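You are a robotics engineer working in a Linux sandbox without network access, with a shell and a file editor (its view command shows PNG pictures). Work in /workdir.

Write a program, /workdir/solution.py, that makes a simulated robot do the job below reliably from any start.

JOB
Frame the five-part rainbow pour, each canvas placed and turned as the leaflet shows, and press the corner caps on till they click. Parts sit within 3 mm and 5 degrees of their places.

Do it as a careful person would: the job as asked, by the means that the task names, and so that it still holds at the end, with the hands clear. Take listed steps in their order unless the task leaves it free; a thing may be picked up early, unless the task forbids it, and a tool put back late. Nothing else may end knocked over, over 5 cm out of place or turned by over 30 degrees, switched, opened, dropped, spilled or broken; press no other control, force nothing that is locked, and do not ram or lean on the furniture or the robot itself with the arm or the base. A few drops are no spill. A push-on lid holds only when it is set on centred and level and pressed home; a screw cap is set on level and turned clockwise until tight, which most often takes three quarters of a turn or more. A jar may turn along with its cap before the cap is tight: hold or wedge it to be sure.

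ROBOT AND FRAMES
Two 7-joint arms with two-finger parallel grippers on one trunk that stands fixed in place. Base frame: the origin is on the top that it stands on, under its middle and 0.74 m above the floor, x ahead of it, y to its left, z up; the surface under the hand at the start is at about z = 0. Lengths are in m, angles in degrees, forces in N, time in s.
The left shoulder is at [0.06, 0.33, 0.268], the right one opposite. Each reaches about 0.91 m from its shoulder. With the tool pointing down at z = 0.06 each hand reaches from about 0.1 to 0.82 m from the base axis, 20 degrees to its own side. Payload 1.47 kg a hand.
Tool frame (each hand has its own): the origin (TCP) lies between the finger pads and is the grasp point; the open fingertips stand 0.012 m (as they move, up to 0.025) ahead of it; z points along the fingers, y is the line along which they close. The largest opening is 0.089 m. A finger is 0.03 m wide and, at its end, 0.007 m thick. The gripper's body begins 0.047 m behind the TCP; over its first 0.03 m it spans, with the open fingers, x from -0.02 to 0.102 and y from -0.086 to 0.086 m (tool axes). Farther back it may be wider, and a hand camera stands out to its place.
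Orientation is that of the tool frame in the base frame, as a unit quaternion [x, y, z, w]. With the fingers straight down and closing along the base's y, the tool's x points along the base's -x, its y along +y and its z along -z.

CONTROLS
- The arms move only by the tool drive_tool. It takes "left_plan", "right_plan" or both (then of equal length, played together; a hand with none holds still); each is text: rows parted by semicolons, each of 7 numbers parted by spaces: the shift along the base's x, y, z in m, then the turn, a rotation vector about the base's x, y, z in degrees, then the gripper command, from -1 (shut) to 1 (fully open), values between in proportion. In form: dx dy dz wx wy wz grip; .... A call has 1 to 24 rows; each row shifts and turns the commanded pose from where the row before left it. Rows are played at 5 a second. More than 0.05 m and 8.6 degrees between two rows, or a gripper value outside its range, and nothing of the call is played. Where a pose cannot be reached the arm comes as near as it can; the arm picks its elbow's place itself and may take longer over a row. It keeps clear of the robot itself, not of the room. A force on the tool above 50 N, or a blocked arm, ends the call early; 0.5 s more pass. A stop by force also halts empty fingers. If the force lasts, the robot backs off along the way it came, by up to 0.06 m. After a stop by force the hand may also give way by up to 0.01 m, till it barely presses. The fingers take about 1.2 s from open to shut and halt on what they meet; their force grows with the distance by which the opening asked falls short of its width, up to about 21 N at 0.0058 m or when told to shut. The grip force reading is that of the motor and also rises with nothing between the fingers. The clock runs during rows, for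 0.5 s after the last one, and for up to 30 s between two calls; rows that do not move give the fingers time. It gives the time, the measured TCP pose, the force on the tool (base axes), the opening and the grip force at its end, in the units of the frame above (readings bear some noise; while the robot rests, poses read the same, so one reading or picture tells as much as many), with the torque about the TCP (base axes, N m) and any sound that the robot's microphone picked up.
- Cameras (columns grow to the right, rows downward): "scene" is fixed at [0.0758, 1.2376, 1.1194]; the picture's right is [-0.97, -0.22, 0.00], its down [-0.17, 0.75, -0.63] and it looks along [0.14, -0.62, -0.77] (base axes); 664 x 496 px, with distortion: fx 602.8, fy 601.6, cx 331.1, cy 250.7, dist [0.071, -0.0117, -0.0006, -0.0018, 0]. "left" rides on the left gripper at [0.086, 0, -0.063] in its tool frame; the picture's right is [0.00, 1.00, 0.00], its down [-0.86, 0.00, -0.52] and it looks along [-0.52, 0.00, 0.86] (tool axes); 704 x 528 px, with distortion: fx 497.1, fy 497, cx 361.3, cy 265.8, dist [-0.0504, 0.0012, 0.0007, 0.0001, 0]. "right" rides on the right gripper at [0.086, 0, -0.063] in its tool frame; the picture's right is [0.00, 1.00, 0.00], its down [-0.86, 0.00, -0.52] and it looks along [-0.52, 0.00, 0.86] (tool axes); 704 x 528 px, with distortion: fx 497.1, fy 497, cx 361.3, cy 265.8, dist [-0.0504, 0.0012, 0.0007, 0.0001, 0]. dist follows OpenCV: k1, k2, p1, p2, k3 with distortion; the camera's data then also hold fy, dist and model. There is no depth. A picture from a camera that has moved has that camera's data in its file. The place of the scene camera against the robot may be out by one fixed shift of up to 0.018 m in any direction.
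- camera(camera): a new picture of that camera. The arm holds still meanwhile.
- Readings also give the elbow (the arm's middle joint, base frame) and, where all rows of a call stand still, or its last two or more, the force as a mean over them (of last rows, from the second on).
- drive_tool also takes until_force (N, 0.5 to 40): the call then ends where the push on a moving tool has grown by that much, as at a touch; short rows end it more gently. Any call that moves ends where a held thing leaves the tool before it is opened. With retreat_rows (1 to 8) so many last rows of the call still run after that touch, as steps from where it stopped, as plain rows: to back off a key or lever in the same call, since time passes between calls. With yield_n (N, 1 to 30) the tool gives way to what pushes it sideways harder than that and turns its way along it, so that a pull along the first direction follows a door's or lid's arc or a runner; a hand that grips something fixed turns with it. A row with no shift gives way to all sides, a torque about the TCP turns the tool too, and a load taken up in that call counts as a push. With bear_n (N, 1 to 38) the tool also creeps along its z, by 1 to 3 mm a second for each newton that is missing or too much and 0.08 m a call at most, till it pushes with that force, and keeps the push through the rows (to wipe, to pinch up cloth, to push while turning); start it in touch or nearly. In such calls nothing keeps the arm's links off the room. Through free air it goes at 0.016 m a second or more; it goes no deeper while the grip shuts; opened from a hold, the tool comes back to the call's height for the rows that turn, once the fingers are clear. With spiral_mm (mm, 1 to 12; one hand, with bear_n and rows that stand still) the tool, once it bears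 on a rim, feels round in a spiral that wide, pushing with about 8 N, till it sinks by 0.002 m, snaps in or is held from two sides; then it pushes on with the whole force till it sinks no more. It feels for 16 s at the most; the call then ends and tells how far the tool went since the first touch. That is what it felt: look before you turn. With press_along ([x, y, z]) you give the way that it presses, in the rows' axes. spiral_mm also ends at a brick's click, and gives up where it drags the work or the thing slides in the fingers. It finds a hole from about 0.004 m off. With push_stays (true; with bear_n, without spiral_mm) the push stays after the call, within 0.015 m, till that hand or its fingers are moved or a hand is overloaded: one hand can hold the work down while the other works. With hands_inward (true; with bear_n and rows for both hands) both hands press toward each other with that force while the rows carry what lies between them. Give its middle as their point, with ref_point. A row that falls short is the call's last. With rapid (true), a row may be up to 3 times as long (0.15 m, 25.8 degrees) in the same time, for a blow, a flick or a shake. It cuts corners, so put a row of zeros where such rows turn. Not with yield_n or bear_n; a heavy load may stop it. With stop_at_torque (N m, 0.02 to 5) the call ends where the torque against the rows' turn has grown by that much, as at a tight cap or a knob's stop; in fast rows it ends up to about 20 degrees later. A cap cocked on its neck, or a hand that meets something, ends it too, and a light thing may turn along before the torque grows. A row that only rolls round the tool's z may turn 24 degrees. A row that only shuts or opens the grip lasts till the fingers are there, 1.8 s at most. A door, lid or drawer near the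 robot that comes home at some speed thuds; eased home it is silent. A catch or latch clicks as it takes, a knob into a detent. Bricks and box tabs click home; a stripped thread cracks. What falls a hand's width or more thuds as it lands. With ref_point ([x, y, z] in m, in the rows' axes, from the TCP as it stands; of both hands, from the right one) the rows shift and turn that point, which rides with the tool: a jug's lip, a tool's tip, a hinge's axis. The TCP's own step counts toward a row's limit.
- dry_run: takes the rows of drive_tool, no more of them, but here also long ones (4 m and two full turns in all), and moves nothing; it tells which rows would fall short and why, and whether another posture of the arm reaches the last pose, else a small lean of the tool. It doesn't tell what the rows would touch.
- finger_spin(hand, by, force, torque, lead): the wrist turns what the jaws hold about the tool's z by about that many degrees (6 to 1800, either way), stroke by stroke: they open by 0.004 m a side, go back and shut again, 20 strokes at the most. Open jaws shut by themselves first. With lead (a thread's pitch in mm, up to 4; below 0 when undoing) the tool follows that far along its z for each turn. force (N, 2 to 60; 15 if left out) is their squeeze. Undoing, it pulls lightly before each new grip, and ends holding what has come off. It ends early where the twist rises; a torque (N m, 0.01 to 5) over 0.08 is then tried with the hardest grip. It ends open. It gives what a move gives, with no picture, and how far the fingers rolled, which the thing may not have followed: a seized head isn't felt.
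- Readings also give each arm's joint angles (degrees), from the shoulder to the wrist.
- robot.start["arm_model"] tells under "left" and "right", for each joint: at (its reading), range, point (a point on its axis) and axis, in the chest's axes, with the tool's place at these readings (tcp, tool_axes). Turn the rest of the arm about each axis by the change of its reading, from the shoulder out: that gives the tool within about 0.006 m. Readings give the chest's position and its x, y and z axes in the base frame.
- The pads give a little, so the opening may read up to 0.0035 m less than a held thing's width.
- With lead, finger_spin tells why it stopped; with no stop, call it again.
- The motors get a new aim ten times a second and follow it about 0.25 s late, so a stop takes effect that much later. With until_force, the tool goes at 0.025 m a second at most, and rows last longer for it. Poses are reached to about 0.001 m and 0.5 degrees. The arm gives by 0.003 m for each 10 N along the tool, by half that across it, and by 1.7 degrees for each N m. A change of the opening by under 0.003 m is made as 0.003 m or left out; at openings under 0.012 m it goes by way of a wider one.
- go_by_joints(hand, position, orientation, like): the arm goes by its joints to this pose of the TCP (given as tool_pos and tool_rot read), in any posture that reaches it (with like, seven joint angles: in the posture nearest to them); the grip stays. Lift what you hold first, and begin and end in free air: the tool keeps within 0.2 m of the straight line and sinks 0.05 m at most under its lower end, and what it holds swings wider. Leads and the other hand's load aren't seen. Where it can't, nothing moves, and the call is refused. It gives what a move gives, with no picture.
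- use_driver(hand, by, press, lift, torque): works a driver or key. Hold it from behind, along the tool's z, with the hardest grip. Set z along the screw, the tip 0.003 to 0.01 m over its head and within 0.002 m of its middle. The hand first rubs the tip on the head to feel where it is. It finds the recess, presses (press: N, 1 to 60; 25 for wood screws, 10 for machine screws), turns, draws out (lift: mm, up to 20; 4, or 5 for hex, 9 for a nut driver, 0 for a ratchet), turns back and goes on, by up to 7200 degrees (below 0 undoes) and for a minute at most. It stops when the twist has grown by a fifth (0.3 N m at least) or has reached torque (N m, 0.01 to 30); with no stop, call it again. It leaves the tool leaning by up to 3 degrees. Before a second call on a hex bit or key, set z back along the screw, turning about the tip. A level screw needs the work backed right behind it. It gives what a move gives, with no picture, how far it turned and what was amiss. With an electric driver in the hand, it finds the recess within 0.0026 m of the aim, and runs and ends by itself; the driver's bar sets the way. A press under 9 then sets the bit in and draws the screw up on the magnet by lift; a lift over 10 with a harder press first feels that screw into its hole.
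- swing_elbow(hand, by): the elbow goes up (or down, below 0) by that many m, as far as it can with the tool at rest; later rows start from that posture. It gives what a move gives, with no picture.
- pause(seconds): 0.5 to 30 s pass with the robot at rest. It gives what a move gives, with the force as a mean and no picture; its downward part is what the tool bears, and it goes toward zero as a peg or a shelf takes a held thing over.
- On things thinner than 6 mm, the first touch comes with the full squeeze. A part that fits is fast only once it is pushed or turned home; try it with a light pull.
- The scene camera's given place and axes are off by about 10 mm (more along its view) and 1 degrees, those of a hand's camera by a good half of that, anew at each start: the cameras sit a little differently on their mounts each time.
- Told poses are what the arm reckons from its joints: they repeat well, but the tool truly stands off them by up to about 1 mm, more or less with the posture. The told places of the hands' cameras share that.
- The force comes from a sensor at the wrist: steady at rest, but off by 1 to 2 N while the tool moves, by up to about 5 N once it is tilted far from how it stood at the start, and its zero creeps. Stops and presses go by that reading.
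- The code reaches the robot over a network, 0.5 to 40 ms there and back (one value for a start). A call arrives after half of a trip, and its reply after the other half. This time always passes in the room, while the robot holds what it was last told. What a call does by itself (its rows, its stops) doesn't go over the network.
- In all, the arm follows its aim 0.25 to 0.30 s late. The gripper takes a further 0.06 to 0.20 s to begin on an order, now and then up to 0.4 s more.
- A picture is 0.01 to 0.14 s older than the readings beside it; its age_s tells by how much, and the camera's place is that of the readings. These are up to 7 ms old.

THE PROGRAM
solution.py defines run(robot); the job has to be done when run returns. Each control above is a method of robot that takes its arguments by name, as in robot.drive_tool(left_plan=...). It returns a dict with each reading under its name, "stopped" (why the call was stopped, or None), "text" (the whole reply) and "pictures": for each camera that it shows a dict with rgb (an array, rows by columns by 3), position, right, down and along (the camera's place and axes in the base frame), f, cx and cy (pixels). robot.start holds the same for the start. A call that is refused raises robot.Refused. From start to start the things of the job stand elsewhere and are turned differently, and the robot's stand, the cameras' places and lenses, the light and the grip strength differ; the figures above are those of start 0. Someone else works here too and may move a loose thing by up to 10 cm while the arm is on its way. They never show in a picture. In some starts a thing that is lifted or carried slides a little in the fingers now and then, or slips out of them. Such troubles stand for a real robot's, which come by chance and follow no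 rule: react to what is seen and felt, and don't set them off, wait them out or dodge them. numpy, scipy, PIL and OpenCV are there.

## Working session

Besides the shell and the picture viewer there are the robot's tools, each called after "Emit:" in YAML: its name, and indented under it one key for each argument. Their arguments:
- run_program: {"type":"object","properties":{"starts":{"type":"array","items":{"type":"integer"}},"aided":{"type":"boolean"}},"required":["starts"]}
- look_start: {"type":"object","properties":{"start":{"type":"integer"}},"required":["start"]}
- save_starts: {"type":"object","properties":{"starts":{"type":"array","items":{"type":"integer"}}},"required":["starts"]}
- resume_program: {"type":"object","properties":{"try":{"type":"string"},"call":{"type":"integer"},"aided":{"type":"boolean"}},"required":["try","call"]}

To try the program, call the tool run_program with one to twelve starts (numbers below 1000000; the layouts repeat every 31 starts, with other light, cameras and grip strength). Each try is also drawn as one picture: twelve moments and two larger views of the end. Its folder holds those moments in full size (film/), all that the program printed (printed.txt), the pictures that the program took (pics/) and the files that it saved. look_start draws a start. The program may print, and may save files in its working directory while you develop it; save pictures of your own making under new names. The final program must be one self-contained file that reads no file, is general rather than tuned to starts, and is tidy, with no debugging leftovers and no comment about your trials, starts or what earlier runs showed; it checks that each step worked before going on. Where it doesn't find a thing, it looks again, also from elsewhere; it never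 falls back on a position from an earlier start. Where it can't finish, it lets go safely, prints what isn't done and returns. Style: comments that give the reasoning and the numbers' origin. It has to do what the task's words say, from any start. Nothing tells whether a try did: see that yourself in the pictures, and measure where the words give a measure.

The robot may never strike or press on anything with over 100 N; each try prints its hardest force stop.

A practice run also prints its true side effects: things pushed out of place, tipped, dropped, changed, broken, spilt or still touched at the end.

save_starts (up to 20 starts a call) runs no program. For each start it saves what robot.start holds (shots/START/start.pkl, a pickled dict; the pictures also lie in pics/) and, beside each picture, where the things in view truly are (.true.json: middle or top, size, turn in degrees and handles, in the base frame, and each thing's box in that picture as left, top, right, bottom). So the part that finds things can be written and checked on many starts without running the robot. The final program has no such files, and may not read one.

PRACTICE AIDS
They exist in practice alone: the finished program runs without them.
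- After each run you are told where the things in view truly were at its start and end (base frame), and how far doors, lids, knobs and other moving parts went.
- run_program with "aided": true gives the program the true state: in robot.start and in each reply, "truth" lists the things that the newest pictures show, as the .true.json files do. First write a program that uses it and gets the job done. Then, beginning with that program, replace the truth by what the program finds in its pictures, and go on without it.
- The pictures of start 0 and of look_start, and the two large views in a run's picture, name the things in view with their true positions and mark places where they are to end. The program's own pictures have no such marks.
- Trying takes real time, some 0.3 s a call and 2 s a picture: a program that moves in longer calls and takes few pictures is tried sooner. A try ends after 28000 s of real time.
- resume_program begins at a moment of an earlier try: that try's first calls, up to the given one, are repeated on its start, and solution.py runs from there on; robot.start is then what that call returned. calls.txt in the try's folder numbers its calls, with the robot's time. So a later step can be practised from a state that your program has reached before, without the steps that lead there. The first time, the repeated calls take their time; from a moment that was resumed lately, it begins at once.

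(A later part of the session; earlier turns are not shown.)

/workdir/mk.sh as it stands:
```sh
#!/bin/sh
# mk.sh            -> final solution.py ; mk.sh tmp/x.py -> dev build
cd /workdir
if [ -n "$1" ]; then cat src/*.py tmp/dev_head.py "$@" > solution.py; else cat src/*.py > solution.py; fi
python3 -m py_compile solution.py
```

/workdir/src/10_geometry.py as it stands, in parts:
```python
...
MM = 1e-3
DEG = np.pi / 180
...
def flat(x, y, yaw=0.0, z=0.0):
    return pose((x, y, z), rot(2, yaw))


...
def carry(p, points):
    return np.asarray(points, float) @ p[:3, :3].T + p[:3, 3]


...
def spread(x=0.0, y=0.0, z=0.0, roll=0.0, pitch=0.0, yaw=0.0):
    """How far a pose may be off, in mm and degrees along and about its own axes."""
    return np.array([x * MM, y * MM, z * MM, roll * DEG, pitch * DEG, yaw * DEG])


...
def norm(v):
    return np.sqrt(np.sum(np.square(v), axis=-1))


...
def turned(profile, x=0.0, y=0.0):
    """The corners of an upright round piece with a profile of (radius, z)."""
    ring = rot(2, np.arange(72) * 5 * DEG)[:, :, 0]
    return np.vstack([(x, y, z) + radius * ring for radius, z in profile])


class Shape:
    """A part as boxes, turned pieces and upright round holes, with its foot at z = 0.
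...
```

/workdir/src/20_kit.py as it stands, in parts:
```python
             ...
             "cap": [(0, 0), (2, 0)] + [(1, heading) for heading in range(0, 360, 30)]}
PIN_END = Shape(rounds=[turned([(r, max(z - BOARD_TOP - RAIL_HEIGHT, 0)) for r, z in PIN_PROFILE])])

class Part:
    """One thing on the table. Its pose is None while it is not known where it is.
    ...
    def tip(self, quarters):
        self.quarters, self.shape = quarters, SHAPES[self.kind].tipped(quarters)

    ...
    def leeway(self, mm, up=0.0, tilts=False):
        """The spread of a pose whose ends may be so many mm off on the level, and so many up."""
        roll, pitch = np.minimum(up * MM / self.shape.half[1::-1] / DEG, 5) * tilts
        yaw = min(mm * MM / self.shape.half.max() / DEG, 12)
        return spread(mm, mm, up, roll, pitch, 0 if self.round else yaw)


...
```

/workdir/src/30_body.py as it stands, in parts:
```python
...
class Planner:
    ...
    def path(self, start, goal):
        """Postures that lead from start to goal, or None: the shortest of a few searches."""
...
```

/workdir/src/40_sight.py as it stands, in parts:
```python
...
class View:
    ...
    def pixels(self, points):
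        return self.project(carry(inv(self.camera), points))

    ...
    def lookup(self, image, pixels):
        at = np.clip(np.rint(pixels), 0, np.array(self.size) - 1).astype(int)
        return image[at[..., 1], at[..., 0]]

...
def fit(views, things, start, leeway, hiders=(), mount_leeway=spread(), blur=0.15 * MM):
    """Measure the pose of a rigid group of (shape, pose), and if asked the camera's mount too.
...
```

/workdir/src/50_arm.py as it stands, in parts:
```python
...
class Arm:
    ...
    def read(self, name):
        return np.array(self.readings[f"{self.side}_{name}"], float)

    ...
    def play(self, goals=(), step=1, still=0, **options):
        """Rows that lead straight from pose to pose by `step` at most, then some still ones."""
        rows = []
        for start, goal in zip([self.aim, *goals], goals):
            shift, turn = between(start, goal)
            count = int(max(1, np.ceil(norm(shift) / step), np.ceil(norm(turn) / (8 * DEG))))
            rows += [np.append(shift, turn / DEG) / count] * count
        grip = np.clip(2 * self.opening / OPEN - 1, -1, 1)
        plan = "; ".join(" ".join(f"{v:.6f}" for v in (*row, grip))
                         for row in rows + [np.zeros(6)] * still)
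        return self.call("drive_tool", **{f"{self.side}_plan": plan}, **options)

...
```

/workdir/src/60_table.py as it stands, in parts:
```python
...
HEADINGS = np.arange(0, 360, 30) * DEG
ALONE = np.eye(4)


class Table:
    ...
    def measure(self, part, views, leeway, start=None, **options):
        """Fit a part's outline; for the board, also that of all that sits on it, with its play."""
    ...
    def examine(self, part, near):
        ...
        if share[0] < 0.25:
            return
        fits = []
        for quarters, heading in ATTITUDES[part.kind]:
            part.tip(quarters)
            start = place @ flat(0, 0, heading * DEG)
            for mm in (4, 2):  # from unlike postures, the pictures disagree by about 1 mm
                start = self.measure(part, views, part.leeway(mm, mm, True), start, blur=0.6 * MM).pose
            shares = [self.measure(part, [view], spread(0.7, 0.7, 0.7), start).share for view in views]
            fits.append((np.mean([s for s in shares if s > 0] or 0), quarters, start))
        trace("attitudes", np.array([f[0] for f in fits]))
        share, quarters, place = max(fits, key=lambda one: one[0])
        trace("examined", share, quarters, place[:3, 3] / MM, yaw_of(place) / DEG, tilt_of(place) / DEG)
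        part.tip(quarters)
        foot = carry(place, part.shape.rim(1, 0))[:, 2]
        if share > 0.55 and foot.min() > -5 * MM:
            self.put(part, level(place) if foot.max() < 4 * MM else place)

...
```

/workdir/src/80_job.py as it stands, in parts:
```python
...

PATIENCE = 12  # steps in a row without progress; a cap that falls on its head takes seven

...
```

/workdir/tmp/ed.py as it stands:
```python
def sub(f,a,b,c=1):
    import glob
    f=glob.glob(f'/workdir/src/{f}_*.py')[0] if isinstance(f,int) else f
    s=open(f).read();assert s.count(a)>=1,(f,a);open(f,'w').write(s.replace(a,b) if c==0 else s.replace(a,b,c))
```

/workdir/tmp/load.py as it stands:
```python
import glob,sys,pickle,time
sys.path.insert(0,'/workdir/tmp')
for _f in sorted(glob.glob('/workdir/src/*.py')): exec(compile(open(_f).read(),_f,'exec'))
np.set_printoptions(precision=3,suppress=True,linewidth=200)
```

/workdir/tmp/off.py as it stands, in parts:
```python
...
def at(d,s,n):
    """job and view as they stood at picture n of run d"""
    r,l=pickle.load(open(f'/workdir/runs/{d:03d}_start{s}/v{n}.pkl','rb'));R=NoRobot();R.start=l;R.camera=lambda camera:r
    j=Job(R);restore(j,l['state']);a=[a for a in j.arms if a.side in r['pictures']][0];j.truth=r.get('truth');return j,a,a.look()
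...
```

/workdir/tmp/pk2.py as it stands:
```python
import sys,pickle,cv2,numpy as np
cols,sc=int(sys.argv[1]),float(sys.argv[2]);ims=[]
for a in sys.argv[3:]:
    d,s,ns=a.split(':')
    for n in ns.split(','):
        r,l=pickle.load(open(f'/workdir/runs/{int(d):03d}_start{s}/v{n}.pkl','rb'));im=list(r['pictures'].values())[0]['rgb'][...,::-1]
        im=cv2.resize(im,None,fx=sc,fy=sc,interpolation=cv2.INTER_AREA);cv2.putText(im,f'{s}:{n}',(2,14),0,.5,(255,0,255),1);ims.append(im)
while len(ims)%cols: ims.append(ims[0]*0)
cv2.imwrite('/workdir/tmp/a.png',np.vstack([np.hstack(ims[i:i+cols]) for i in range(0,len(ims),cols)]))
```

View /workdir/tmp/a.png

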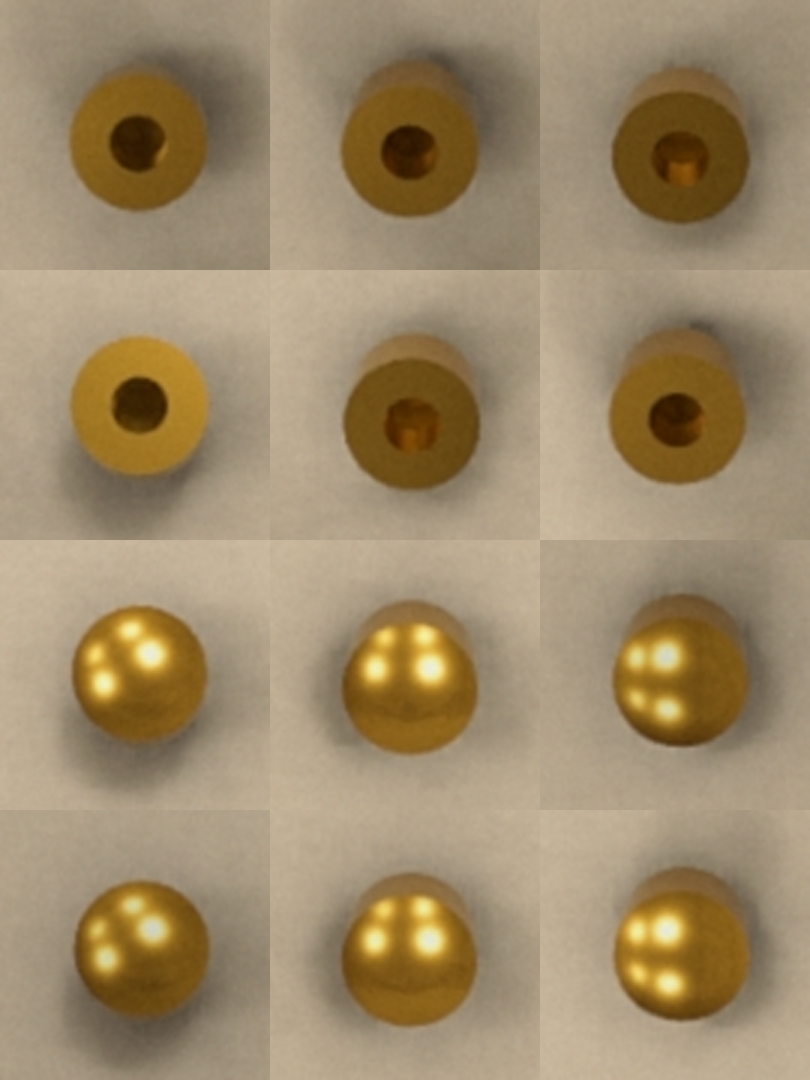

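```bash
cd /workdir && sed -n 1,218p src/10_geometry.py
```

```text
import collections
import functools
import itertools

import cv2
import numpy as np
from scipy.spatial.transform import Rotation

MM = 1e-3
DEG = np.pi / 180
UP = np.array([0.0, 0.0, 1.0])


# ---------------------------------------------------------------- geometry
# A pose is a 4 x 4 matrix; lengths are in m and angles in radians.

def rot(axis, angle):
    """Turn about x, y or z (0, 1, 2); an array of angles gives an array of turns."""
    angle = np.asarray(angle, float)
    i, j = ((1, 2), (2, 0), (0, 1))[axis]
    out = np.zeros(angle.shape + (3, 3))
    out[..., axis, axis] = 1
    out[..., i, i] = out[..., j, j] = np.cos(angle)
    out[..., j, i] = np.sin(angle)
    out[..., i, j] = -np.sin(angle)
    return out


def pose(place=(0, 0, 0), turn=None):
    out = np.eye(4)
    out[:3, 3] = place
    if turn is not None:
        out[:3, :3] = turn
    return out


def flat(x, y, yaw=0.0, z=0.0):
    return pose((x, y, z), rot(2, yaw))


def raised(p, by):
    return pose((0, 0, by)) @ p


def inv(p):
    return pose(-p[:3, :3].T @ p[:3, 3], p[:3, :3].T)


def carry(p, points):
    return np.asarray(points, float) @ p[:3, :3].T + p[:3, 3]


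def nudge(v):
    """The pose that six numbers stand for: a shift, then a rotation vector."""
    return pose(v[:3], cv2.Rodrigues(np.array(v[3:6], float))[0])


def spread(x=0.0, y=0.0, z=0.0, roll=0.0, pitch=0.0, yaw=0.0):
    """How far a pose may be off, in mm and degrees along and about its own axes."""
    return np.array([x * MM, y * MM, z * MM, roll * DEG, pitch * DEG, yaw * DEG])


def between(a, b):
    """Shift and rotation vector, in base axes, that lead from pose a to pose b."""
    turn = Rotation.from_matrix(b[:3, :3] @ a[:3, :3].T).as_rotvec()
    return b[:3, 3] - a[:3, 3], turn


def yaw_of(p):
    return np.arctan2(p[1, 0], p[0, 0])


def level(p):
    """The same place and heading, flat on the table."""
    return flat(*p[:2, 3], yaw_of(p))


def tilt_of(p):
    return np.arccos(np.clip(p[2, 2], -1, 1))


def wrap(angle, period=2 * np.pi):
    return (angle + period / 2) % period - period / 2


def norm(v):
    return np.sqrt(np.sum(np.square(v), axis=-1))


def unit(v):
    return v / np.maximum(norm(v), 1e-12)[..., None]


def grid(xs, ys, z):
    return np.array([(x, y, z) for x in np.atleast_1d(xs) for y in np.atleast_1d(ys)])


def span(half, count):
    return np.linspace(-half, half, count)


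def box_gap(points, centre, half):
    """Distance of points from an upright box, below 0 inside it."""
    d = np.abs(points - centre) - half
    return norm(np.maximum(d, 0)) + np.minimum(d.max(-1), 0)


def box_corners(centre, half):
    return centre + np.array(list(itertools.product((-1, 1), repeat=3))) * half


def turned(profile, x=0.0, y=0.0):
    """The corners of an upright round piece with a profile of (radius, z)."""
    ring = rot(2, np.arange(72) * 5 * DEG)[:, :, 0]
    return np.vstack([(x, y, z) + radius * ring for radius, z in profile])


class Shape:
    """A part as boxes, turned pieces and upright round holes, with its foot at z = 0.

    boxes: (centre, half size, radius of the edges); holes: (centre, half depth, radius). With
    creases, the upper faces have colours of their own, so their edges show against the sides too.
    """

    def __init__(self, boxes=(), rounds=(), holes=(), creases=False):
        self.boxes = [(np.array(c, float), np.array(h, float), r) for c, h, r in boxes]
        self.turned, self.holes, self.creases = list(rounds), holes, creases
        self.pieces = [box_corners(c, h) for c, h, _ in self.boxes] + self.turned
        corners = np.concatenate(self.pieces)
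        self.centre = (corners.max(0) + corners.min(0)) / 2
        self.half = (corners.max(0) - corners.min(0)) / 2

    def tipped(self, quarters):
        """The shape as it lies after so many quarter turns about its x."""
        turn = rot(0, quarters * np.pi / 2).round()
        move = pose(np.abs(turn) @ self.half * UP - turn @ self.centre, turn)
        return Shape([(carry(move, c), np.abs(turn) @ h, r) for c, h, r in self.boxes],
                     [carry(move, corners) for corners in self.turned],
                     [(carry(move, c), h, r) for c, h, r in self.holes if quarters % 2 == 0],
                     self.creases)

    def skin(self):
        """Points about 4 mm apart on the boxes' upper faces, and some on the turned pieces."""
        faces = [centre + grid(*(span(h, 2 + int(h / 0.002)) for h in half[:2]), half[2])
                 for centre, half, _ in self.boxes]
        return np.vstack(faces + [corners[::9] for corners in self.turned])

    def rim(self, step, z):
        """Points round the box that holds the shape, at a height and at most a step apart."""
        xs, ys = (span(h, 2 + int(2 * h / step)) for h in self.half[:2])
        return np.array([(x, y, z) for x in xs for y in ys
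                         if x in xs[[0, -1]] or y in ys[[0, -1]]])

    def hides(self, eye, points, grow=-0.3 * MM):
        """Whether the shape stands between the eye and each point.

        A turned piece counts as a box: when grown, one round it, and else one within it.
        """
        way = points - eye
        way[np.abs(way) < 1e-9] = 1e-9
        hidden, fill = np.zeros(len(points), bool), 0.5 if grow > 0 else 0.3
        rounds = [((c.max(0) + c.min(0)) / 2, fill * np.ptp(c, axis=0), 0) for c in self.turned]
        for centre, half, radius in self.boxes + rounds:
            a, b = ((centre + s * (half + grow - radius / 2) - eye) / way for s in (-1, 1))
            enter, leave = np.minimum(a, b).max(1), np.maximum(a, b).min(1)
            hidden |= (enter < leave) & (enter < 1) & (leave > 0)
        return hidden

    def outline(self, eye, step):
        """Points of the outline seen from the eye, and the outward direction at each."""
        found = [self._box_outline(k, eye, step) for k in range(len(self.boxes))]
        found += [self._turned_outline(v, eye, step / 2) for v in self.turned]
        for centre, half, radius in self.holes:
            if eye[2] > centre[2] + half:
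                a = np.linspace(0, 2 * np.pi, max(12, int(12 * radius / step)), endpoint=False)
                out = np.stack([np.cos(a), np.sin(a), 0 * a], 1)
                points = centre + half * UP + radius * out
                found.append((points, unit(np.cross(np.cross(UP, out), points - eye))))
        points, outward = (np.concatenate(column) for column in zip(*found))
        shown = ~self.hides(eye, points)
        return points[shown], outward[shown]

    def _box_outline(self, index, eye, step):
        centre, half, radius = self.boxes[index]
        found = [(np.zeros((0, 3)),) * 2]
        for k, s, t in itertools.product(range(3), (-1, 1), (-1, 1)):
            along, n1, n2 = np.eye(3)[k], s * np.eye(3)[k - 1], t * np.eye(3)[k - 2]
            middle = centre + (n1 + n2) * half
            faces_seen = sum(n @ (eye - middle) > 0 for n in (n1, n2))
            if faces_seen != 1 and not (faces_seen and self.creases and k < 2):
                continue  # an outline edge parts a face that is seen from one that is not
            count = max(2, int(2 * half[k] / step))
            at = ((np.arange(count) + 0.5) / count * 2 - 1) * (half[k] - radius)
            points = middle + at[:, None] * along
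            for other, (c, h, _) in enumerate(self.boxes):
                if other != index:  # a seam with another box is no outline
                    points = points[box_gap(points, c, h) > 0.1 * MM]
            out = unit(np.cross(along, points - eye))
            out *= np.copysign(1, out @ (n1 + n2))[:, None]
            found.append((points + radius * (out - n1 - n2), out))
        return tuple(np.concatenate(column) for column in zip(*found))

    @staticmethod
    def _turned_outline(corners, eye, step):
        look = unit(corners.mean(0) - eye)
        side = unit(np.cross(look, np.eye(3)[np.argmin(np.abs(look))]))
        seen = (corners - eye) @ np.array([side, np.cross(look, side), look]).T
        picture = 1000 * seen[:, :2] / seen[:, 2:]
        hull = cv2.convexHull(picture.astype(np.float32), returnPoints=False)[:, 0]
        hull = np.append(hull, hull[0])
        run = np.append(0, np.cumsum(norm(np.diff(picture[hull], axis=0))))
        count = max(16, int(run[-1] / 1000 * seen[:, 2].mean() / step))
        at = (np.arange(count) + 0.5) / count * run[-1]
        points = np.stack([np.interp(at, run, corners[hull, k]) for k in range(3)], 1)
        along = np.diff(corners[hull], axis=0)[np.searchsorted(run, at) - 1]
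        out = unit(np.cross(along, points - eye))
        return points, out * np.sign(np.sum(out * (points - corners.mean(0)), 1))[:, None]
```

```bash
cd /workdir && cat > tmp/t1.py <<'E'
import sys;sys.path.insert(0,'/workdir/tmp');exec(open('/workdir/tmp/off.py').read())
np.set_printoptions(precision=3)
BORE=Shape(rounds=[turned([(0.0032,0.0153),(0.0032,0.0154)])])
for ns in ((87,88,89),(93,94,95),(105,106,107),(117,118,119)):
    vs=[]
    for n in ns:
        j,a,v=at(33,0,n);vs.append(v)
    c=[t for t in j.truth if 'cap' in t['name'] and t['centre'][1]>.55][0]
    p=Part('cap')
    for q in (0,2):
        p.tip(q);st=flat(*c['centre'][:2])
        for mm in (4,2): st=j.table.measure(p,vs,p.leeway(mm,mm,True),st,blur=.6*MM).pose
        sh=[fit([v],[(BORE,ALONE)],st,spread(.7,.7,.7)).share for v in vs]
        r=[[np.median(v.lookup(v.rgb[...,1],v.pixels(carry(st,turned([(rr,.0154)]))))) for rr in (.0015,.0055)] for v in vs]
        print(ns,c['tilt'],q,st[:3,3],np.array(sh),np.array([a/b for a,b in r]))
E
python3 tmp/t1.py
```

```text
(87, 88, 89) 180 0 [0.429 0.58  0.004] [0.907 1.    0.918] [0.328 0.358 0.729]
(87, 88, 89) 180 2 [0.429 0.58  0.001] [1.    1.    0.907] [0.341 0.346 0.667]
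(93, 94, 95) 180 0 [0.348 0.598 0.004] [1.    0.077 0.833] [0.27  0.779 0.367]
(93, 94, 95) 180 2 [0.348 0.598 0.   ] [1.    1.    0.928] [0.27  0.697 0.378]
(105, 106, 107) 0 0 [0.349 0.613 0.   ] [0.168 0.32  0.299] [1.154 0.901 1.128]
(105, 106, 107) 0 2 [ 0.349  0.613 -0.003] [0.362 0.226 0.045] [1.061 0.931 1.   ]
(117, 118, 119) 0 0 [0.351 0.612 0.001] [0.36  0.417 0.268] [1.257 0.918 1.126]
(117, 118, 119) 0 2 [ 0.351  0.612 -0.002] [0.291 0.227 0.167] [1.115 0.94  0.991]
```

```bash
cd /workdir && cat tmp/ed.py && cat > tmp/p.py <<'E'
exec(open('tmp/ed.py').read())
sub(20,'''PIN_END = Shape(''','''BORE = Shape(rounds=[turned([(0.0032, 0.0153), (0.0032, 0.0154)])])  # of a cap on its head
PIN_END = Shape(''')
sub(60,'''        share, quarters, place = max(fits, key=lambda one: one[0])
''','''        share, quarters, place = max(fits, key=lambda one: one[0])
        if part.kind == "cap" and quarters != 1:  # its outline is much the same either way up
            bore = [fit([view], [(BORE, ALONE)], fits[1][2], CLOSE).share for view in views]
            share, quarters, place = fits[int(np.median(bore) > 0.62)]  # glints show 0.4 at most
''')
sub(60,"self.measure(part, [view], spread(0.7, 0.7, 0.7), start)","self.measure(part, [view], CLOSE, start)")
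sub(60,"ALONE = np.eye(4)\n","ALONE = np.eye(4)\nCLOSE = spread(0.7, 0.7, 0.7)  # by which one picture may differ from the mean of several\n")
sub(50,"count = int(max(1, np.ceil(norm(shift) / step), np.ceil(norm(turn) / (8 * DEG))))","count = int(np.clip(np.ceil(max(norm(shift) / step, norm(turn) / (8 * DEG))), 1, 11))")
sub(50,'''"""Rows that lead straight from pose to pose by `step` at most, then some still ones."""''','''"""Rows of about `step` (a call takes 24) that lead from pose to pose, then still ones."""''')
sub(80,"PATIENCE = 12  # steps in a row without progress; a cap that falls on its head takes seven","PATIENCE = 20  # steps in a row without progress; a cap that falls on its head takes seven or more")
E
python3 tmp/p.py; sed -n '255,300p' runs/033_start0/moves.txt | cut -c1-170; python3 tmp/pk2.py 2 .7 33:0:63,65,68,73
```

```text
def sub(f,a,b,c=1):
    import glob
    f=glob.glob(f'/workdir/src/{f}_*.py')[0] if isinstance(f,int) else f
    s=open(f).read();assert s.count(a)>=1,(f,a);open(f,'w').write(s.replace(a,b) if c==0 else s.replace(a,b,c))
336 443.6 drive l [0.3729, 0.0933, 0.028] w 0.0256 g 0.1 F [0.4, 0.0, -0.4]  
337 445.0 drive l [0.3727, 0.0937, 0.0287] w 0.0161 g 21.1 F [0.3, -0.2, -0.3]  
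338 446.5 drive l [0.373, 0.0939, 0.093] w 0.0161 g 20.7 F [0.4, 0.1, -0.4]  
339 448.3 go_by l [0.3821, 0.159, 0.1246] w 0.0161 g 20.9 F [0.2, 0.3, -0.5]  
341 449.9 drive l [0.3822, 0.1587, 0.0823] w 0.0161 g 20.7 F [0.0, -0.2, -0.6]  
343 451.7 drive l [0.3828, 0.1587, 0.072] w 0.0161 g 21.0 F [0.1, 0.0, -0.3]  
344 452.9 drive l [0.3828, 0.1597, 0.0721] w 0.0161 g 21.0 F [-0.1, 0.1, -0.3]  
345 454.2 drive l [0.3826, 0.1597, 0.0663] w 0.0161 g 21.1 F [-0.4, -0.1, -0.3]  
346 455.4 drive l [0.3828, 0.1598, 0.0642] w 0.0161 g 20.6 F [0.4, 0.1, -0.1]  
347 456.2 drive l [0.383, 0.1596, 0.0623] w 0.0161 g 21.3 F [0.5, 0.3, -0.5]  
348 457.3 drive l [0.383, 0.1596, 0.0623] w 0.026 g 0.0 F [0.3, 0.1, -0.1]  
349 459.1 drive l [0.3829, 0.1593, 0.1276] w 0.026 g 0.0 F [0.3, -0.2, -0.6]  
351 464.8 go_by l [0.3824, 0.1593, 0.1371] w 0.026 g 0.0 F [0.0, 0.0, -0.1]  
353 466.1 drive l [0.3824, 0.1593, 0.1371] w 0.0 g 16.6 F [-0.1, -0.1, 0.0]  
354 467.3 drive l [0.3827, 0.1589, 0.0823] w 0.0 g 16.6 F [0.2, 0.0, 0.1]  
355 468.6 drive l [0.383, 0.159, 0.0756] w 0.0 g 17.5 F [-0.1, 0.0, -0.5]  
356 470.0 drive l [0.3833, 0.1585, 0.0721] w 0.0 g 15.2 F [-0.9, 0.9, 5.4]  
357 471.2 drive l [0.3833, 0.1584, 0.0719] w 0.0 g 15.0 F [-2.2, 2.9, 10.7]  
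358 472.4 drive l [0.3834, 0.1591, 0.0709] w 0.0 g 15.1 F [-4.2, 2.4, 13.8] snap 
359 473.7 drive l [0.3825, 0.1596, 0.1371] w 0.0 g 16.9 F [0.2, -0.3, -0.1]  
360 480.2 go_by l [0.4523, 0.0215, 0.0933] w 0.0 g 16.8 F [0.0, 0.2, -0.4]  
361 481.6 drive l [0.4523, 0.0214, 0.0932] w 0.026 g 0.0 F [-0.1, 0.5, -0.5]  
363 482.8 drive l [0.4529, 0.0218, 0.0532] w 0.026 g 0.0 F [0.2, 0.2, -0.3]  
364 484.5 drive l [0.4524, 0.0219, 0.0276] w 0.026 g 0.0 F [0.4, 0.0, -0.2]  
365 486.1 drive l [0.4524, 0.0219, 0.0275] w 0.0156 g 20.8 F [0.2, 0.1, -0.3]  
366 487.6 drive l [0.4521, 0.022, 0.0931] w 0.0156 g 21.2 F [-0.3, 0.2, -1.0]  
367 488.8 go_by l [0.5019, 0.1616, 0.1049] w 0.0156 g 21.0 F [0.4, -0.2, -0.2]  
368 490.0 go_by l [0.5054, 0.303, 0.1135] w 0.0156 g 20.7 F [-0.2, 0.0, -0.4]  
369 491.2 go_by l [0.4662, 0.4296, 0.1193] w 0.0156 g 21.1 F [0.3, 0.2, -0.5]  
370 492.7 go_by l [0.4065, 0.5179, 0.1238] w 0.0 g 17.1 F [-0.3, 0.5, 0.0]  stopped (left hand): the held thing left the tool; the commanded pose 
371 494.9 go_by l [0.3174, 0.5192, 0.4319] w 0.0 g 17.1 F [0.4, -0.3, -0.4]  
372 496.9 drive l [0.3175, 0.5193, 0.4319] w 0.0883 g 0.0 F [0.0, 0.2, -0.3]  
374 499.1 go_by l [0.3956, 0.559, 0.1001] w 0.0883 g 0.1 F [0.5, 0.0, 0.0]  
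376 500.2 go_by l [0.4054, 0.5649, 0.1034] w 0.0883 g 0.0 F [0.2, 0.0, -0.1]  
378 503.1 go_by l [0.4438, 0.5549, 0.1042] w 0.0883 g 0.0 F [0.6, 0.1, -0.4]  
380 507.0 drive l [0.4436, 0.5549, 0.1041] w 0.0256 g 0.2 F [0.6, 0.3, -0.5]  
381 509.0 go_by l [0.4431, 0.5546, 0.1539] w 0.0256 g 0.2 F [0.5, 0.1, -0.5]  
382 514.5 go_by l [0.4134, 0.6496, 0.0937] w 0.0256 g 0.0 F [0.0, 0.6, -1.0]  
384 516.8 drive l [0.427, 0.5876, 0.054] w 0.0256 g 0.0 F [0.0, 0.2, -0.9]  
385 518.3 drive l [0.427, 0.588, 0.029] w 0.0256 g 0.2 F [0.2, 0.5, -1.0]  
386 519.5 drive l [0.4269, 0.5879, 0.0289] w 0.0161 g 20.7 F [-0.1, 0.3, -0.8]  
387 521.2 drive l [0.4132, 0.6512, 0.0938] w 0.0161 g 21.0 F [0.2, 0.1, -1.6]  
388 525.7 go_by l [0.3497, 0.6418, 0.0939] w 0.0161 g 20.7 F [-0.2, 0.4, -1.0]  
390 526.9 drive l [0.3499, 0.6222, 0.048] w 0.0161 g 20.4 F [0.2, 0.6, -0.8]  
391 528.3 drive l [0.3499, 0.6224, 0.0288] w 0.0161 g 20.7 F [-0.2, 0.6, 0.2]  
392 529.2 drive l [0.3498, 0.6223, 0.0288] w 0.026 g 0.0 F [-0.3, 0.4, -0.2]  
```

View /workdir/tmp/a.png

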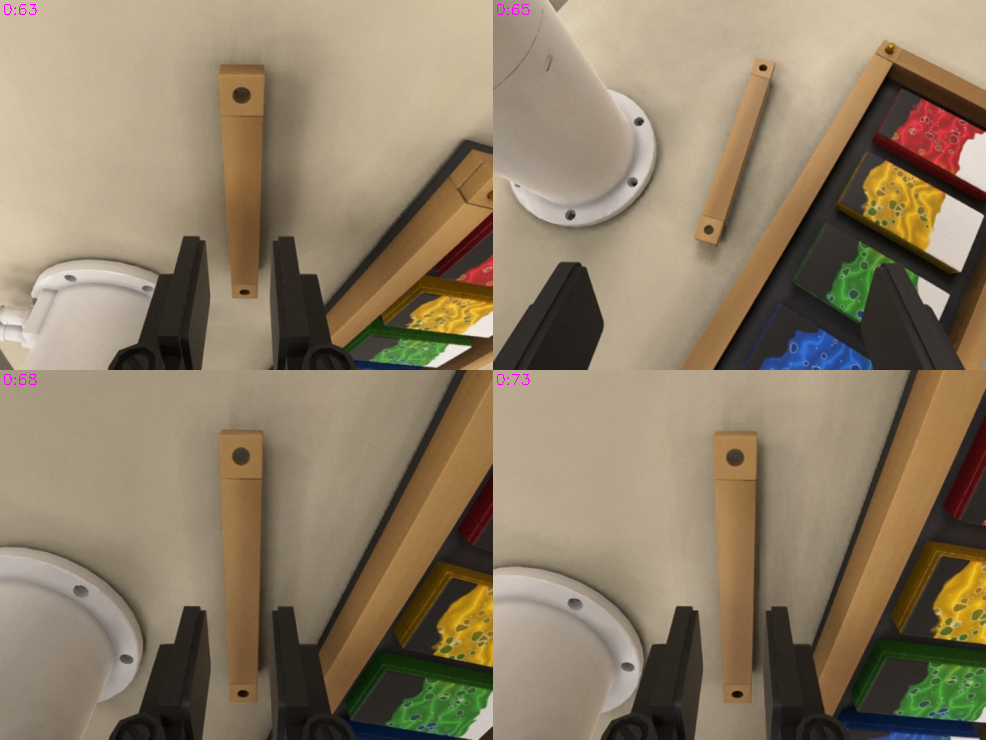

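```bash
cd /workdir && awk '$1>=257 && $1<=303' runs/033_start0/moves.txt | cut -c1-190; python3 - <<'E'
import pickle
for n in (62,63,64,65,67,68,69,72,73):
    r,l=pickle.load(open(f'/workdir/runs/033_start0/v{n}.pkl','rb'))
    print(n,[(t['centre'],t['yaw']) for t in r['truth'] if 'short' in t['name'] and t['centre'][0]<.3])
E
```

```text
257 328.4 drive l [0.3223, 0.5344, 0.1135] w 0.0221 g 0.1 F [0.1, 0.0, -0.5]  
259 332.1 go_by l [0.1272, 0.5198, 0.0996] w 0.0221 g 0.1 F [-0.2, 0.2, -0.8]  
261 333.3 drive l [0.1308, 0.5067, 0.0597] w 0.0221 g 0.0 F [-0.4, 0.0, -0.5]  
262 334.9 drive l [0.1305, 0.5065, 0.0351] w 0.0221 g 0.0 F [-0.2, 0.0, -0.2]  
263 336.0 drive l [0.1304, 0.5062, 0.0349] w 0.0 g 16.5 F [-0.6, 0.1, -0.5]  
264 337.4 drive l [0.1306, 0.5066, 0.1006] w 0.0 g 16.6 F [0.0, 0.3, -0.7]  
265 339.3 go_by l [0.1538, 0.5259, 0.2873] w 0.0 g 16.6 F [0.6, 0.0, 0.2]  
266 342.7 go_by l [0.0907, 0.4347, 0.4323] w 0.0 g 16.3 F [0.6, -0.8, -0.3]  
267 344.9 drive l [0.0906, 0.4347, 0.4321] w 0.0883 g 0.2 F [0.4, -0.8, -0.3]  
269 346.7 go_by l [0.1694, 0.2804, 0.3591] w 0.0883 g 0.0 F [1.3, -0.2, 0.2]  
270 348.1 go_by l [0.2394, 0.2897, 0.1692] w 0.0883 g 0.1 F [2.1, -0.3, -0.4]  
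272 350.9 go_by l [0.1756, 0.4241, 0.2838] w 0.0883 g 0.1 F [0.3, 0.1, -0.5]  
274 353.5 go_by l [0.2083, 0.3991, 0.2121] w 0.0883 g 0.1 F [-0.1, 0.3, -0.1]  
276 357.2 drive l [0.2082, 0.399, 0.2119] w 0.0216 g 0.0 F [0.0, 0.2, -0.2]  
277 359.4 go_by l [0.4277, 0.4102, 0.3393] w 0.0216 g 0.2 F [0.9, -0.8, -1.2]  
278 361.5 go_by l [0.1691, 0.4242, 0.0974] w 0.0216 g 0.0 F [0.5, 0.5, -0.4]  
280 362.8 drive l [0.1686, 0.4241, 0.0576] w 0.0216 g 0.1 F [-0.3, 0.0, -0.1]  
281 364.3 drive l [0.1686, 0.4245, 0.0324] w 0.0216 g 0.1 F [-0.2, 0.0, 0.2]  
282 365.5 drive l [0.1686, 0.4245, 0.0324] w 0.018 g 20.8 F [-0.3, 0.1, 0.0]  
283 366.8 drive l [0.1688, 0.4243, 0.0979] w 0.0 g 17.2 F [0.0, 0.4, 0.0]  stopped in row 4 (left hand): the held thing left the tool; the comman
284 369.2 go_by l [0.4068, 0.4987, 0.2761] w 0.0 g 16.7 F [1.2, -0.5, -0.8]  
285 370.9 go_by l [0.3942, 0.4376, 0.5322] w 0.0 g 17.5 F [2.1, -0.4, -1.9]  
286 372.4 go_by l [0.2889, 0.3404, 0.5316] w 0.0 g 16.9 F [0.7, -0.5, -0.9]  
287 374.0 go_by l [0.1336, 0.3907, 0.4324] w 0.0 g 16.9 F [0.8, -0.4, 0.0]  
288 375.9 drive l [0.1339, 0.3908, 0.4323] w 0.0888 g 0.1 F [0.5, -0.6, -0.6]  
290 380.3 go_by l [0.2158, 0.4621, 0.2] w 0.0888 g 0.1 F [0.2, 0.7, -0.7]  
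292 383.9 go_by l [0.2108, 0.397, 0.2116] w 0.0888 g 0.1 F [0.1, -0.1, -0.4]  
294 386.5 go_by l [0.1789, 0.4224, 0.2839] w 0.0888 g 0.1 F [0.6, -0.1, 0.0]  
296 390.2 drive l [0.179, 0.4223, 0.2837] w 0.0223 g 0.1 F [0.6, 0.2, -0.4]  
297 392.4 go_by l [0.4287, 0.4119, 0.4028] w 0.0223 g 0.0 F [0.9, -0.7, -1.7]  
298 394.7 go_by l [0.1741, 0.4238, 0.0977] w 0.0223 g 0.0 F [0.9, 0.4, -0.1]  
300 395.9 drive l [0.174, 0.4239, 0.0571] w 0.0223 g 0.1 F [0.0, -0.2, -0.2]  
301 397.5 drive l [0.1742, 0.4237, 0.0329] w 0.0223 g 0.0 F [0.3, -0.1, -0.3]  
302 398.7 drive l [0.1742, 0.4237, 0.0329] w 0.018 g 20.6 F [0.6, -0.1, -0.3]  
303 400.2 drive l [0.1746, 0.4234, 0.0977] w 0.018 g 20.6 F [0.3, 0.2, -0.6]  
62 [([0.137, 0.478, 0.01], 103.0)]
63 [([0.137, 0.478, 0.01], 103.0)]
64 [([0.174, 0.4, 0.01], 103.0)]
65 [([0.174, 0.4, 0.01], 103.0)]
67 [([0.174, 0.4, 0.01], 103.0)]
68 [([0.174, 0.4, 0.01], 103.0)]
69 [([0.177, 0.399, 0.01], 97.0)]
72 [([0.177, 0.399, 0.01], 97.0)]
73 [([0.177, 0.399, 0.01], 97.0)]
```

```bash
cd /workdir && ./mk.sh tmp/e_job.py; du -sh runs; df -h /workdir | tail -1
```

```text
5.2G	runs
/dev/vda        252G  6.7G   75G   9% /
```

Emit:
run_program:
  starts: [1,4,7,8,12,13]
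  aided: true

```text
start 1: the program ran to its end; ended at 1742 s after 1298 calls; force stops 0; side effects: none; picture: runs/034_start1/film.png
truly, at the start (base frame, m): frame backboard middle [0.272, 0.272, 0.02], turned -93.0 degrees; red mini canvas middle [0.276, -0.004, 0.008], turned 144.0 degrees; yellow mini canvas middle [0.186, 0.608, 0.008], turned 106.0 degrees; green mini canvas middle [0.393, -0.112, 0.008], turned -85.0 degrees; blue mini canvas middle [0.192, 0.73, 0.008], turned -167.0 degrees; purple mini canvas middle [0.405, 0.63, 0.008], turned -2.0 degrees; long frame rail middle [0.434, 0.355, 0.01], turned -88.0 degrees; short frame rail middle [0.289, 0.506, 0.01], turned 7.0 degrees; long frame rail middle [0.482, 0.187, 0.01], turned -91.0 degrees; short frame rail middle [0.101, -0.006, 0.01], turned -72.0 degrees; corner cap middle [0.264, -0.155, 0.008], turned -74.0 degrees; corner cap middle [0.428, -0.039, 0.008], turned -7.0 degrees; corner cap middle [0.613, -0.04, 0.008], turned -35.0 degrees; corner cap middle [0.568, -0.065, 0.008], turned 10.0 degrees; frame leaflet middle [0.697, 0.316, 0.133], turned -86.0 degrees
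truly, at the end (base frame, m): frame backboard middle [0.272, 0.271, 0.02], turned -94.0 degrees; red mini canvas middle [0.281, 0.407, 0.019], turned -94.0 degrees; yellow mini canvas middle [0.276, 0.339, 0.019], turned -94.0 degrees; green mini canvas middle [0.272, 0.271, 0.019], turned -94.0 degrees; blue mini canvas middle [0.269, 0.203, 0.019], turned -94.0 degrees; purple mini canvas middle [0.264, 0.136, 0.019], turned -94.0 degrees; long frame rail middle [0.197, 0.276, 0.021], turned -94.0 degrees; short frame rail middle [0.261, 0.086, 0.021], turned -3.0 degrees; long frame rail middle [0.347, 0.267, 0.021], turned -93.0 degrees; short frame rail middle [0.283, 0.457, 0.021], turned -3.0 degrees; corner cap middle [0.336, 0.081, 0.039], turned -175.0 degrees; corner cap middle [0.359, 0.452, 0.039], turned -174.0 degrees; corner cap middle [0.209, 0.461, 0.039], turned -180.0 degrees; corner cap middle [0.186, 0.09, 0.039], turned -36.0 degrees
Setback: the long rail does not lie in the fingers as it should
Setback: the long rail does not lie in the fingers as it should
Setback: the short rail does not lie in the fingers as it should
Setback: the short rail does not lie in the fingers as it should
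Setback: the board is no longer where it was
The frame is finished. cpu 88

start 4: the program ran to its end; ended at 347 s after 226 calls; force stops 0; side effects: none; picture: runs/034_start4/film.png
truly, at the start (base frame, m): frame backboard middle [0.252, 0.212, 0.02], turned -91.0 degrees; red mini canvas middle [0.203, -0.16, 0.008], turned -179.0 degrees; yellow mini canvas middle [0.494, 0.565, 0.008], turned 39.0 degrees; green mini canvas middle [0.451, -0.02, 0.008], turned -11.0 degrees; purple mini canvas middle [0.341, 0.514, 0.008], turned 70.0 degrees; long frame rail middle [0.383, 0.261, 0.01], turned -96.0 degrees; long frame rail middle [0.453, 0.259, 0.01], turned -85.0 degrees; short frame rail middle [0.28, -0.048, 0.01], turned -22.0 degrees; corner cap middle [0.352, -0.163, 0.008], turned -118.0 degrees; corner cap middle [0.444, -0.122, 0.008], turned -37.0 degrees; corner cap middle [0.132, -0.127, 0.008], turned -113.0 degrees; corner cap middle [0.293, -0.136, 0.008], turned -129.0 degrees; frame leaflet middle [0.66, 0.293, 0.133], turned -89.0 degrees
truly, at the end (base frame, m): frame backboard middle [0.252, 0.212, 0.02], turned -91.0 degrees; red mini canvas middle [0.254, 0.348, 0.019], turned -91.0 degrees; yellow mini canvas middle [0.252, 0.28, 0.019], turned -91.0 degrees; green mini canvas middle [0.253, 0.212, 0.019], turned -91.0 degrees; blue mini canvas middle [0.252, 0.144, 0.019], turned -91.0 degrees; purple mini canvas middle [0.25, 0.076, 0.019], turned -91.0 degrees; long frame rail middle [0.361, 0.264, 0.009], turned -95.0 degrees; short frame rail middle [0.056, 0.491, 0.01], turned 107.0 degrees; long frame rail middle [0.327, 0.211, 0.021], turned 89.0 degrees; short frame rail middle [0.28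, -0.048, 0.01], turned -22.0 degrees; corner cap middle [0.352, -0.163, 0.008], turned -118.0 degrees; corner cap middle [0.444, -0.122, 0.008], turned -37.0 degrees; corner cap middle [0.132, -0.127, 0.008], turned -113.0 degrees; corner cap middle [0.293, -0.136, 0.008], turned -129.0 degrees
Setback: no arm gets at the long rail
Setback: no arm gets at the long rail
Setback: no arm gets at the long rail
Setback: no arm gets at the long rail
Setback: no arm gets at the long rail
Not done: long rail, long rail, short rail, short rail, cap, cap, cap, cap cpu 48

start 7: the program ran to its end; ended at 629 s after 448 calls; force stops 0; side effects: none; picture: runs/034_start7/film.png
truly, at the start (base frame, m): frame backboard middle [0.357, 0.209, 0.02], turned -135.0 degrees; red mini canvas middle [0.23, 0.351, 0.008], turned -23.0 degrees; yellow mini canvas middle [0.609, 0.416, 0.008], turned 76.0 degrees; green mini canvas middle [0.357, -0.14, 0.008], turned -89.0 degrees; blue mini canvas middle [0.719, 0.52, 0.008], turned -154.0 degrees; purple mini canvas middle [0.76, 0.324, 0.008], turned -142.0 degrees; long frame rail middle [0.497, 0.1, 0.01], turned -140.0 degrees; short frame rail middle [0.444, 0.45, 0.01], turned 141.0 degrees; long frame rail middle [0.592, 0.096, 0.01], turned 43.0 degrees; short frame rail middle [0.146, 0.004, 0.01], turned -42.0 degrees; corner cap middle [0.097, -0.202, 0.008], turned 139.0 degrees; corner cap middle [0.115, 0.196, 0.008], turned -114.0 degrees; corner cap middle [0.227, -0.073, 0.008], turned 131.0 degrees; corner cap middle [0.044, 0.12, 0.008], turned -114.0 degrees; frame leaflet middle [0.676, -0.031, 0.133], turned -134.0 degrees
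truly, at the end (base frame, m): frame backboard middle [0.357, 0.209, 0.02], turned -135.0 degrees; red mini canvas middle [0.453, 0.304, 0.019], turned -135.0 degrees; yellow mini canvas middle [0.406, 0.256, 0.019], turned -135.0 degrees; green mini canvas middle [0.357, 0.208, 0.019], turned -135.0 degrees; blue mini canvas middle [0.309, 0.161, 0.019], turned -135.0 degrees; purple mini canvas middle [0.262, 0.113, 0.019], turned -135.0 degrees; long frame rail middle [0.41, 0.155, 0.021], turned -135.0 degrees; short frame rail middle [0.488, 0.34, 0.021], turned 135.0 degrees; long frame rail middle [0.304, 0.263, 0.021], turned -135.0 degrees; short frame rail middle [0.225, 0.077, 0.021], turned -45.0 degrees; corner cap middle [0.436, 0.393, 0.039], turned 117.0 degrees; corner cap middle [0.279, 0.024, 0.039], turned -20.0 degrees; corner cap middle [0.542, 0.287, 0.039], turned 139.0 degrees; corner cap middle [0.173, 0.13, 0.039], turned -112.0 degrees; masking tape middle [0.255, -0.481, 0.013], turned -115.0 degrees
Setback: left arm: stopped (left hand): the held thing left the tool; the commanded pose is now the measured o
Setback: the fingers did not close on the blue canvas
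The frame is finished. cpu 49

start 8: the program ran to its end; ended at 698 s after 491 calls; force stops 0; side effects: none; picture: runs/034_start8/film.png
truly, at the start (base frame, m): frame backboard middle [0.305, 0.2, 0.02], turned -90.0 degrees; red mini canvas middle [0.526, -0.191, 0.008], turned -167.0 degrees; yellow mini canvas middle [0.166, 0.43, 0.008], turned -177.0 degrees; green mini canvas middle [0.331, -0.109, 0.008], turned -114.0 degrees; blue mini canvas middle [0.298, 0.684, 0.008], turned 121.0 degrees; purple mini canvas middle [0.391, 0.476, 0.008], turned 101.0 degrees; long frame rail middle [0.421, 0.207, 0.01], turned 89.0 degrees; short frame rail middle [0.523, 0.517, 0.01], turned -81.0 degrees; long frame rail middle [0.474, 0.211, 0.01], turned -90.0 degrees; short frame rail middle [0.347, -0.028, 0.01], turned -6.0 degrees; corner cap middle [0.241, -0.223, 0.008], turned -97.0 degrees; corner cap middle [0.432, -0.202, 0.008], turned 164.0 degrees; corner cap middle [0.141, -0.158, 0.008], turned -51.0 degrees; corner cap middle [0.475, -0.024, 0.008], turned -11.0 degrees; frame leaflet middle [0.656, 0.149, 0.133], turned -90.0 degrees; masking tape middle [0.72, -0.36, 0.013], turned -70.0 degrees
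truly, at the end (base frame, m): frame backboard middle [0.305, 0.2, 0.02], turned -90.0 degrees; red mini canvas middle [0.305, 0.336, 0.019], turned -90.0 degrees; yellow mini canvas middle [0.306, 0.268, 0.019], turned -90.0 degrees; green mini canvas middle [0.305, 0.2, 0.019], turned -90.0 degrees; blue mini canvas middle [0.305, 0.132, 0.019], turned -90.0 degrees; purple mini canvas middle [0.306, 0.065, 0.019], turned -90.0 degrees; long frame rail middle [0.229, 0.2, 0.021], turned 90.0 degrees; short frame rail middle [0.305, 0.014, 0.021], turned 0.0 degrees; long frame rail middle [0.381, 0.2, 0.021], turned -90.0 degrees; short frame rail middle [0.45, 0.448, 0.009], turned 180.0 degrees; corner cap middle [0.241, -0.223, 0.008], turned -97.0 degrees; corner cap middle [0.432, -0.202, 0.008], turned 164.0 degrees; corner cap middle [0.141, -0.158, 0.008], turned -51.0 degrees; corner cap middle [0.475, -0.024, 0.008], turned -11.0 degrees
Setback: left arm: stopped (left hand): the held thing left the tool; the commanded pose is now the measured o
Not done: short rail, short rail, cap, cap, cap, cap cpu 56

start 12: the program ran to its end; ended at 612 s after 444 calls; force stops 0; side effects: none; picture: runs/034_start12/film.png
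truly, at the start (base frame, m): frame backboard middle [0.305, -0.038, 0.02], turned -90.0 degrees; red mini canvas middle [0.59, -0.307, 0.008], turned -164.0 degrees; yellow mini canvas middle [0.32, 0.259, 0.008], turned -19.0 degrees; green mini canvas middle [0.41, -0.318, 0.008], turned -28.0 degrees; blue mini canvas middle [0.473, 0.22, 0.008], turned 177.0 degrees; purple mini canvas middle [0.424, 0.407, 0.008], turned -49.0 degrees; long frame rail middle [0.549, 0.15, 0.01], turned 90.0 degrees; short frame rail middle [0.111, 0.198, 0.01], turned 50.0 degrees; long frame rail middle [0.486, -0.052, 0.01], turned 93.0 degrees; short frame rail middle [0.136, 0.002, 0.01], turned 88.0 degrees; corner cap middle [0.222, -0.286, 0.008], turned 54.0 degrees; corner cap middle [0.478, -0.458, 0.008], turned 92.0 degrees; corner cap middle [0.328, -0.355, 0.008], turned 84.0 degrees; corner cap middle [0.495, -0.322, 0.008], turned -64.0 degrees; frame leaflet middle [0.689, 0.001, 0.133], turned -94.0 degrees; masking tape middle [0.72, -0.56, 0.013], turned -70.0 degrees
truly, at the end (base frame, m): frame backboard middle [0.305, -0.038, 0.02], turned -90.0 degrees; red mini canvas middle [0.305, 0.098, 0.019], turned -90.0 degrees; yellow mini canvas middle [0.305, 0.031, 0.019], turned -90.0 degrees; green mini canvas middle [0.306, -0.038, 0.019], turned -90.0 degrees; blue mini canvas middle [0.306, -0.106, 0.019], turned -90.0 degrees; purple mini canvas middle [0.306, -0.174, 0.019], turned -90.0 degrees; long frame rail middle [0.23, -0.038, 0.021], turned 90.0 degrees; short frame rail middle [0.306, -0.224, 0.021], turned -180.0 degrees; long frame rail middle [0.381, -0.037, 0.021], turned -90.0 degrees; short frame rail middle [0.305, 0.148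, 0.021], turned 0.0 degrees; corner cap middle [0.231, -0.224, 0.039], turned 57.0 degrees; corner cap middle [0.23, 0.148, 0.039], turned 159.0 degrees; corner cap middle [0.38, 0.149, 0.039], turned -161.0 degrees; corner cap middle [0.381, -0.223, 0.039], turned -110.0 degrees
The frame is finished. cpu 39

start 13: the program ran to its end; ended at 609 s after 438 calls; force stops 0; side effects: none; picture: runs/034_start13/film.png
truly, at the start (base frame, m): frame backboard middle [0.327, 0.215, 0.02], turned -89.0 degrees; red mini canvas middle [0.196, -0.195, 0.008], turned 99.0 degrees; yellow mini canvas middle [0.449, 0.676, 0.008], turned -57.0 degrees; green mini canvas middle [0.502, -0.117, 0.008], turned -135.0 degrees; blue mini canvas middle [0.212, 0.679, 0.008], turned 24.0 degrees; purple mini canvas middle [0.528, 0.54, 0.008], turned 45.0 degrees; long frame rail middle [0.544, 0.225, 0.01], turned -90.0 degrees; short frame rail middle [0.161, 0.462, 0.01], turned -56.0 degrees; long frame rail middle [0.479, 0.225, 0.01], turned -89.0 degrees; short frame rail middle [0.47, -0.225, 0.01], turned 170.0 degrees; corner cap middle [0.368, -0.052, 0.008], turned 21.0 degrees; corner cap middle [0.312, -0.128, 0.008], turned 147.0 degrees; corner cap middle [0.196, -0.133, 0.008], turned -172.0 degrees; corner cap middle [0.136, -0.033, 0.008], turned -98.0 degrees; frame leaflet middle [0.671, 0.221, 0.133], turned -89.0 degrees
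truly, at the end (base frame, m): frame backboard middle [0.328, 0.215, 0.02], turned -90.0 degrees; red mini canvas middle [0.327, 0.35, 0.019], turned -90.0 degrees; yellow mini canvas middle [0.327, 0.283, 0.019], turned -90.0 degrees; green mini canvas middle [0.327, 0.215, 0.019], turned -90.0 degrees; blue mini canvas middle [0.328, 0.147, 0.019], turned -90.0 degrees; purple mini canvas middle [0.329, 0.08, 0.019], turned -90.0 degrees; long frame rail middle [0.252, 0.215, 0.021], turned -90.0 degrees; short frame rail middle [0.326, 0.401, 0.021], turned -180.0 degrees; long frame rail middle [0.403, 0.216, 0.021], turned 90.0 degrees; short frame rail middle [0.329, 0.029, 0.021], turned 1.0 degrees; corner cap middle [0.401, 0.402, 0.039], turned 161.0 degrees; corner cap middle [0.254, 0.028, 0.039], turned 152.0 degrees; corner cap middle [0.404, 0.03, 0.039], turned 25.0 degrees; corner cap middle [0.251, 0.4, 0.039], turned -66.0 degrees
Setback: the short rail is no longer where it was
Setback: the cap is no longer where it was
The frame is finished. cpu 50
```

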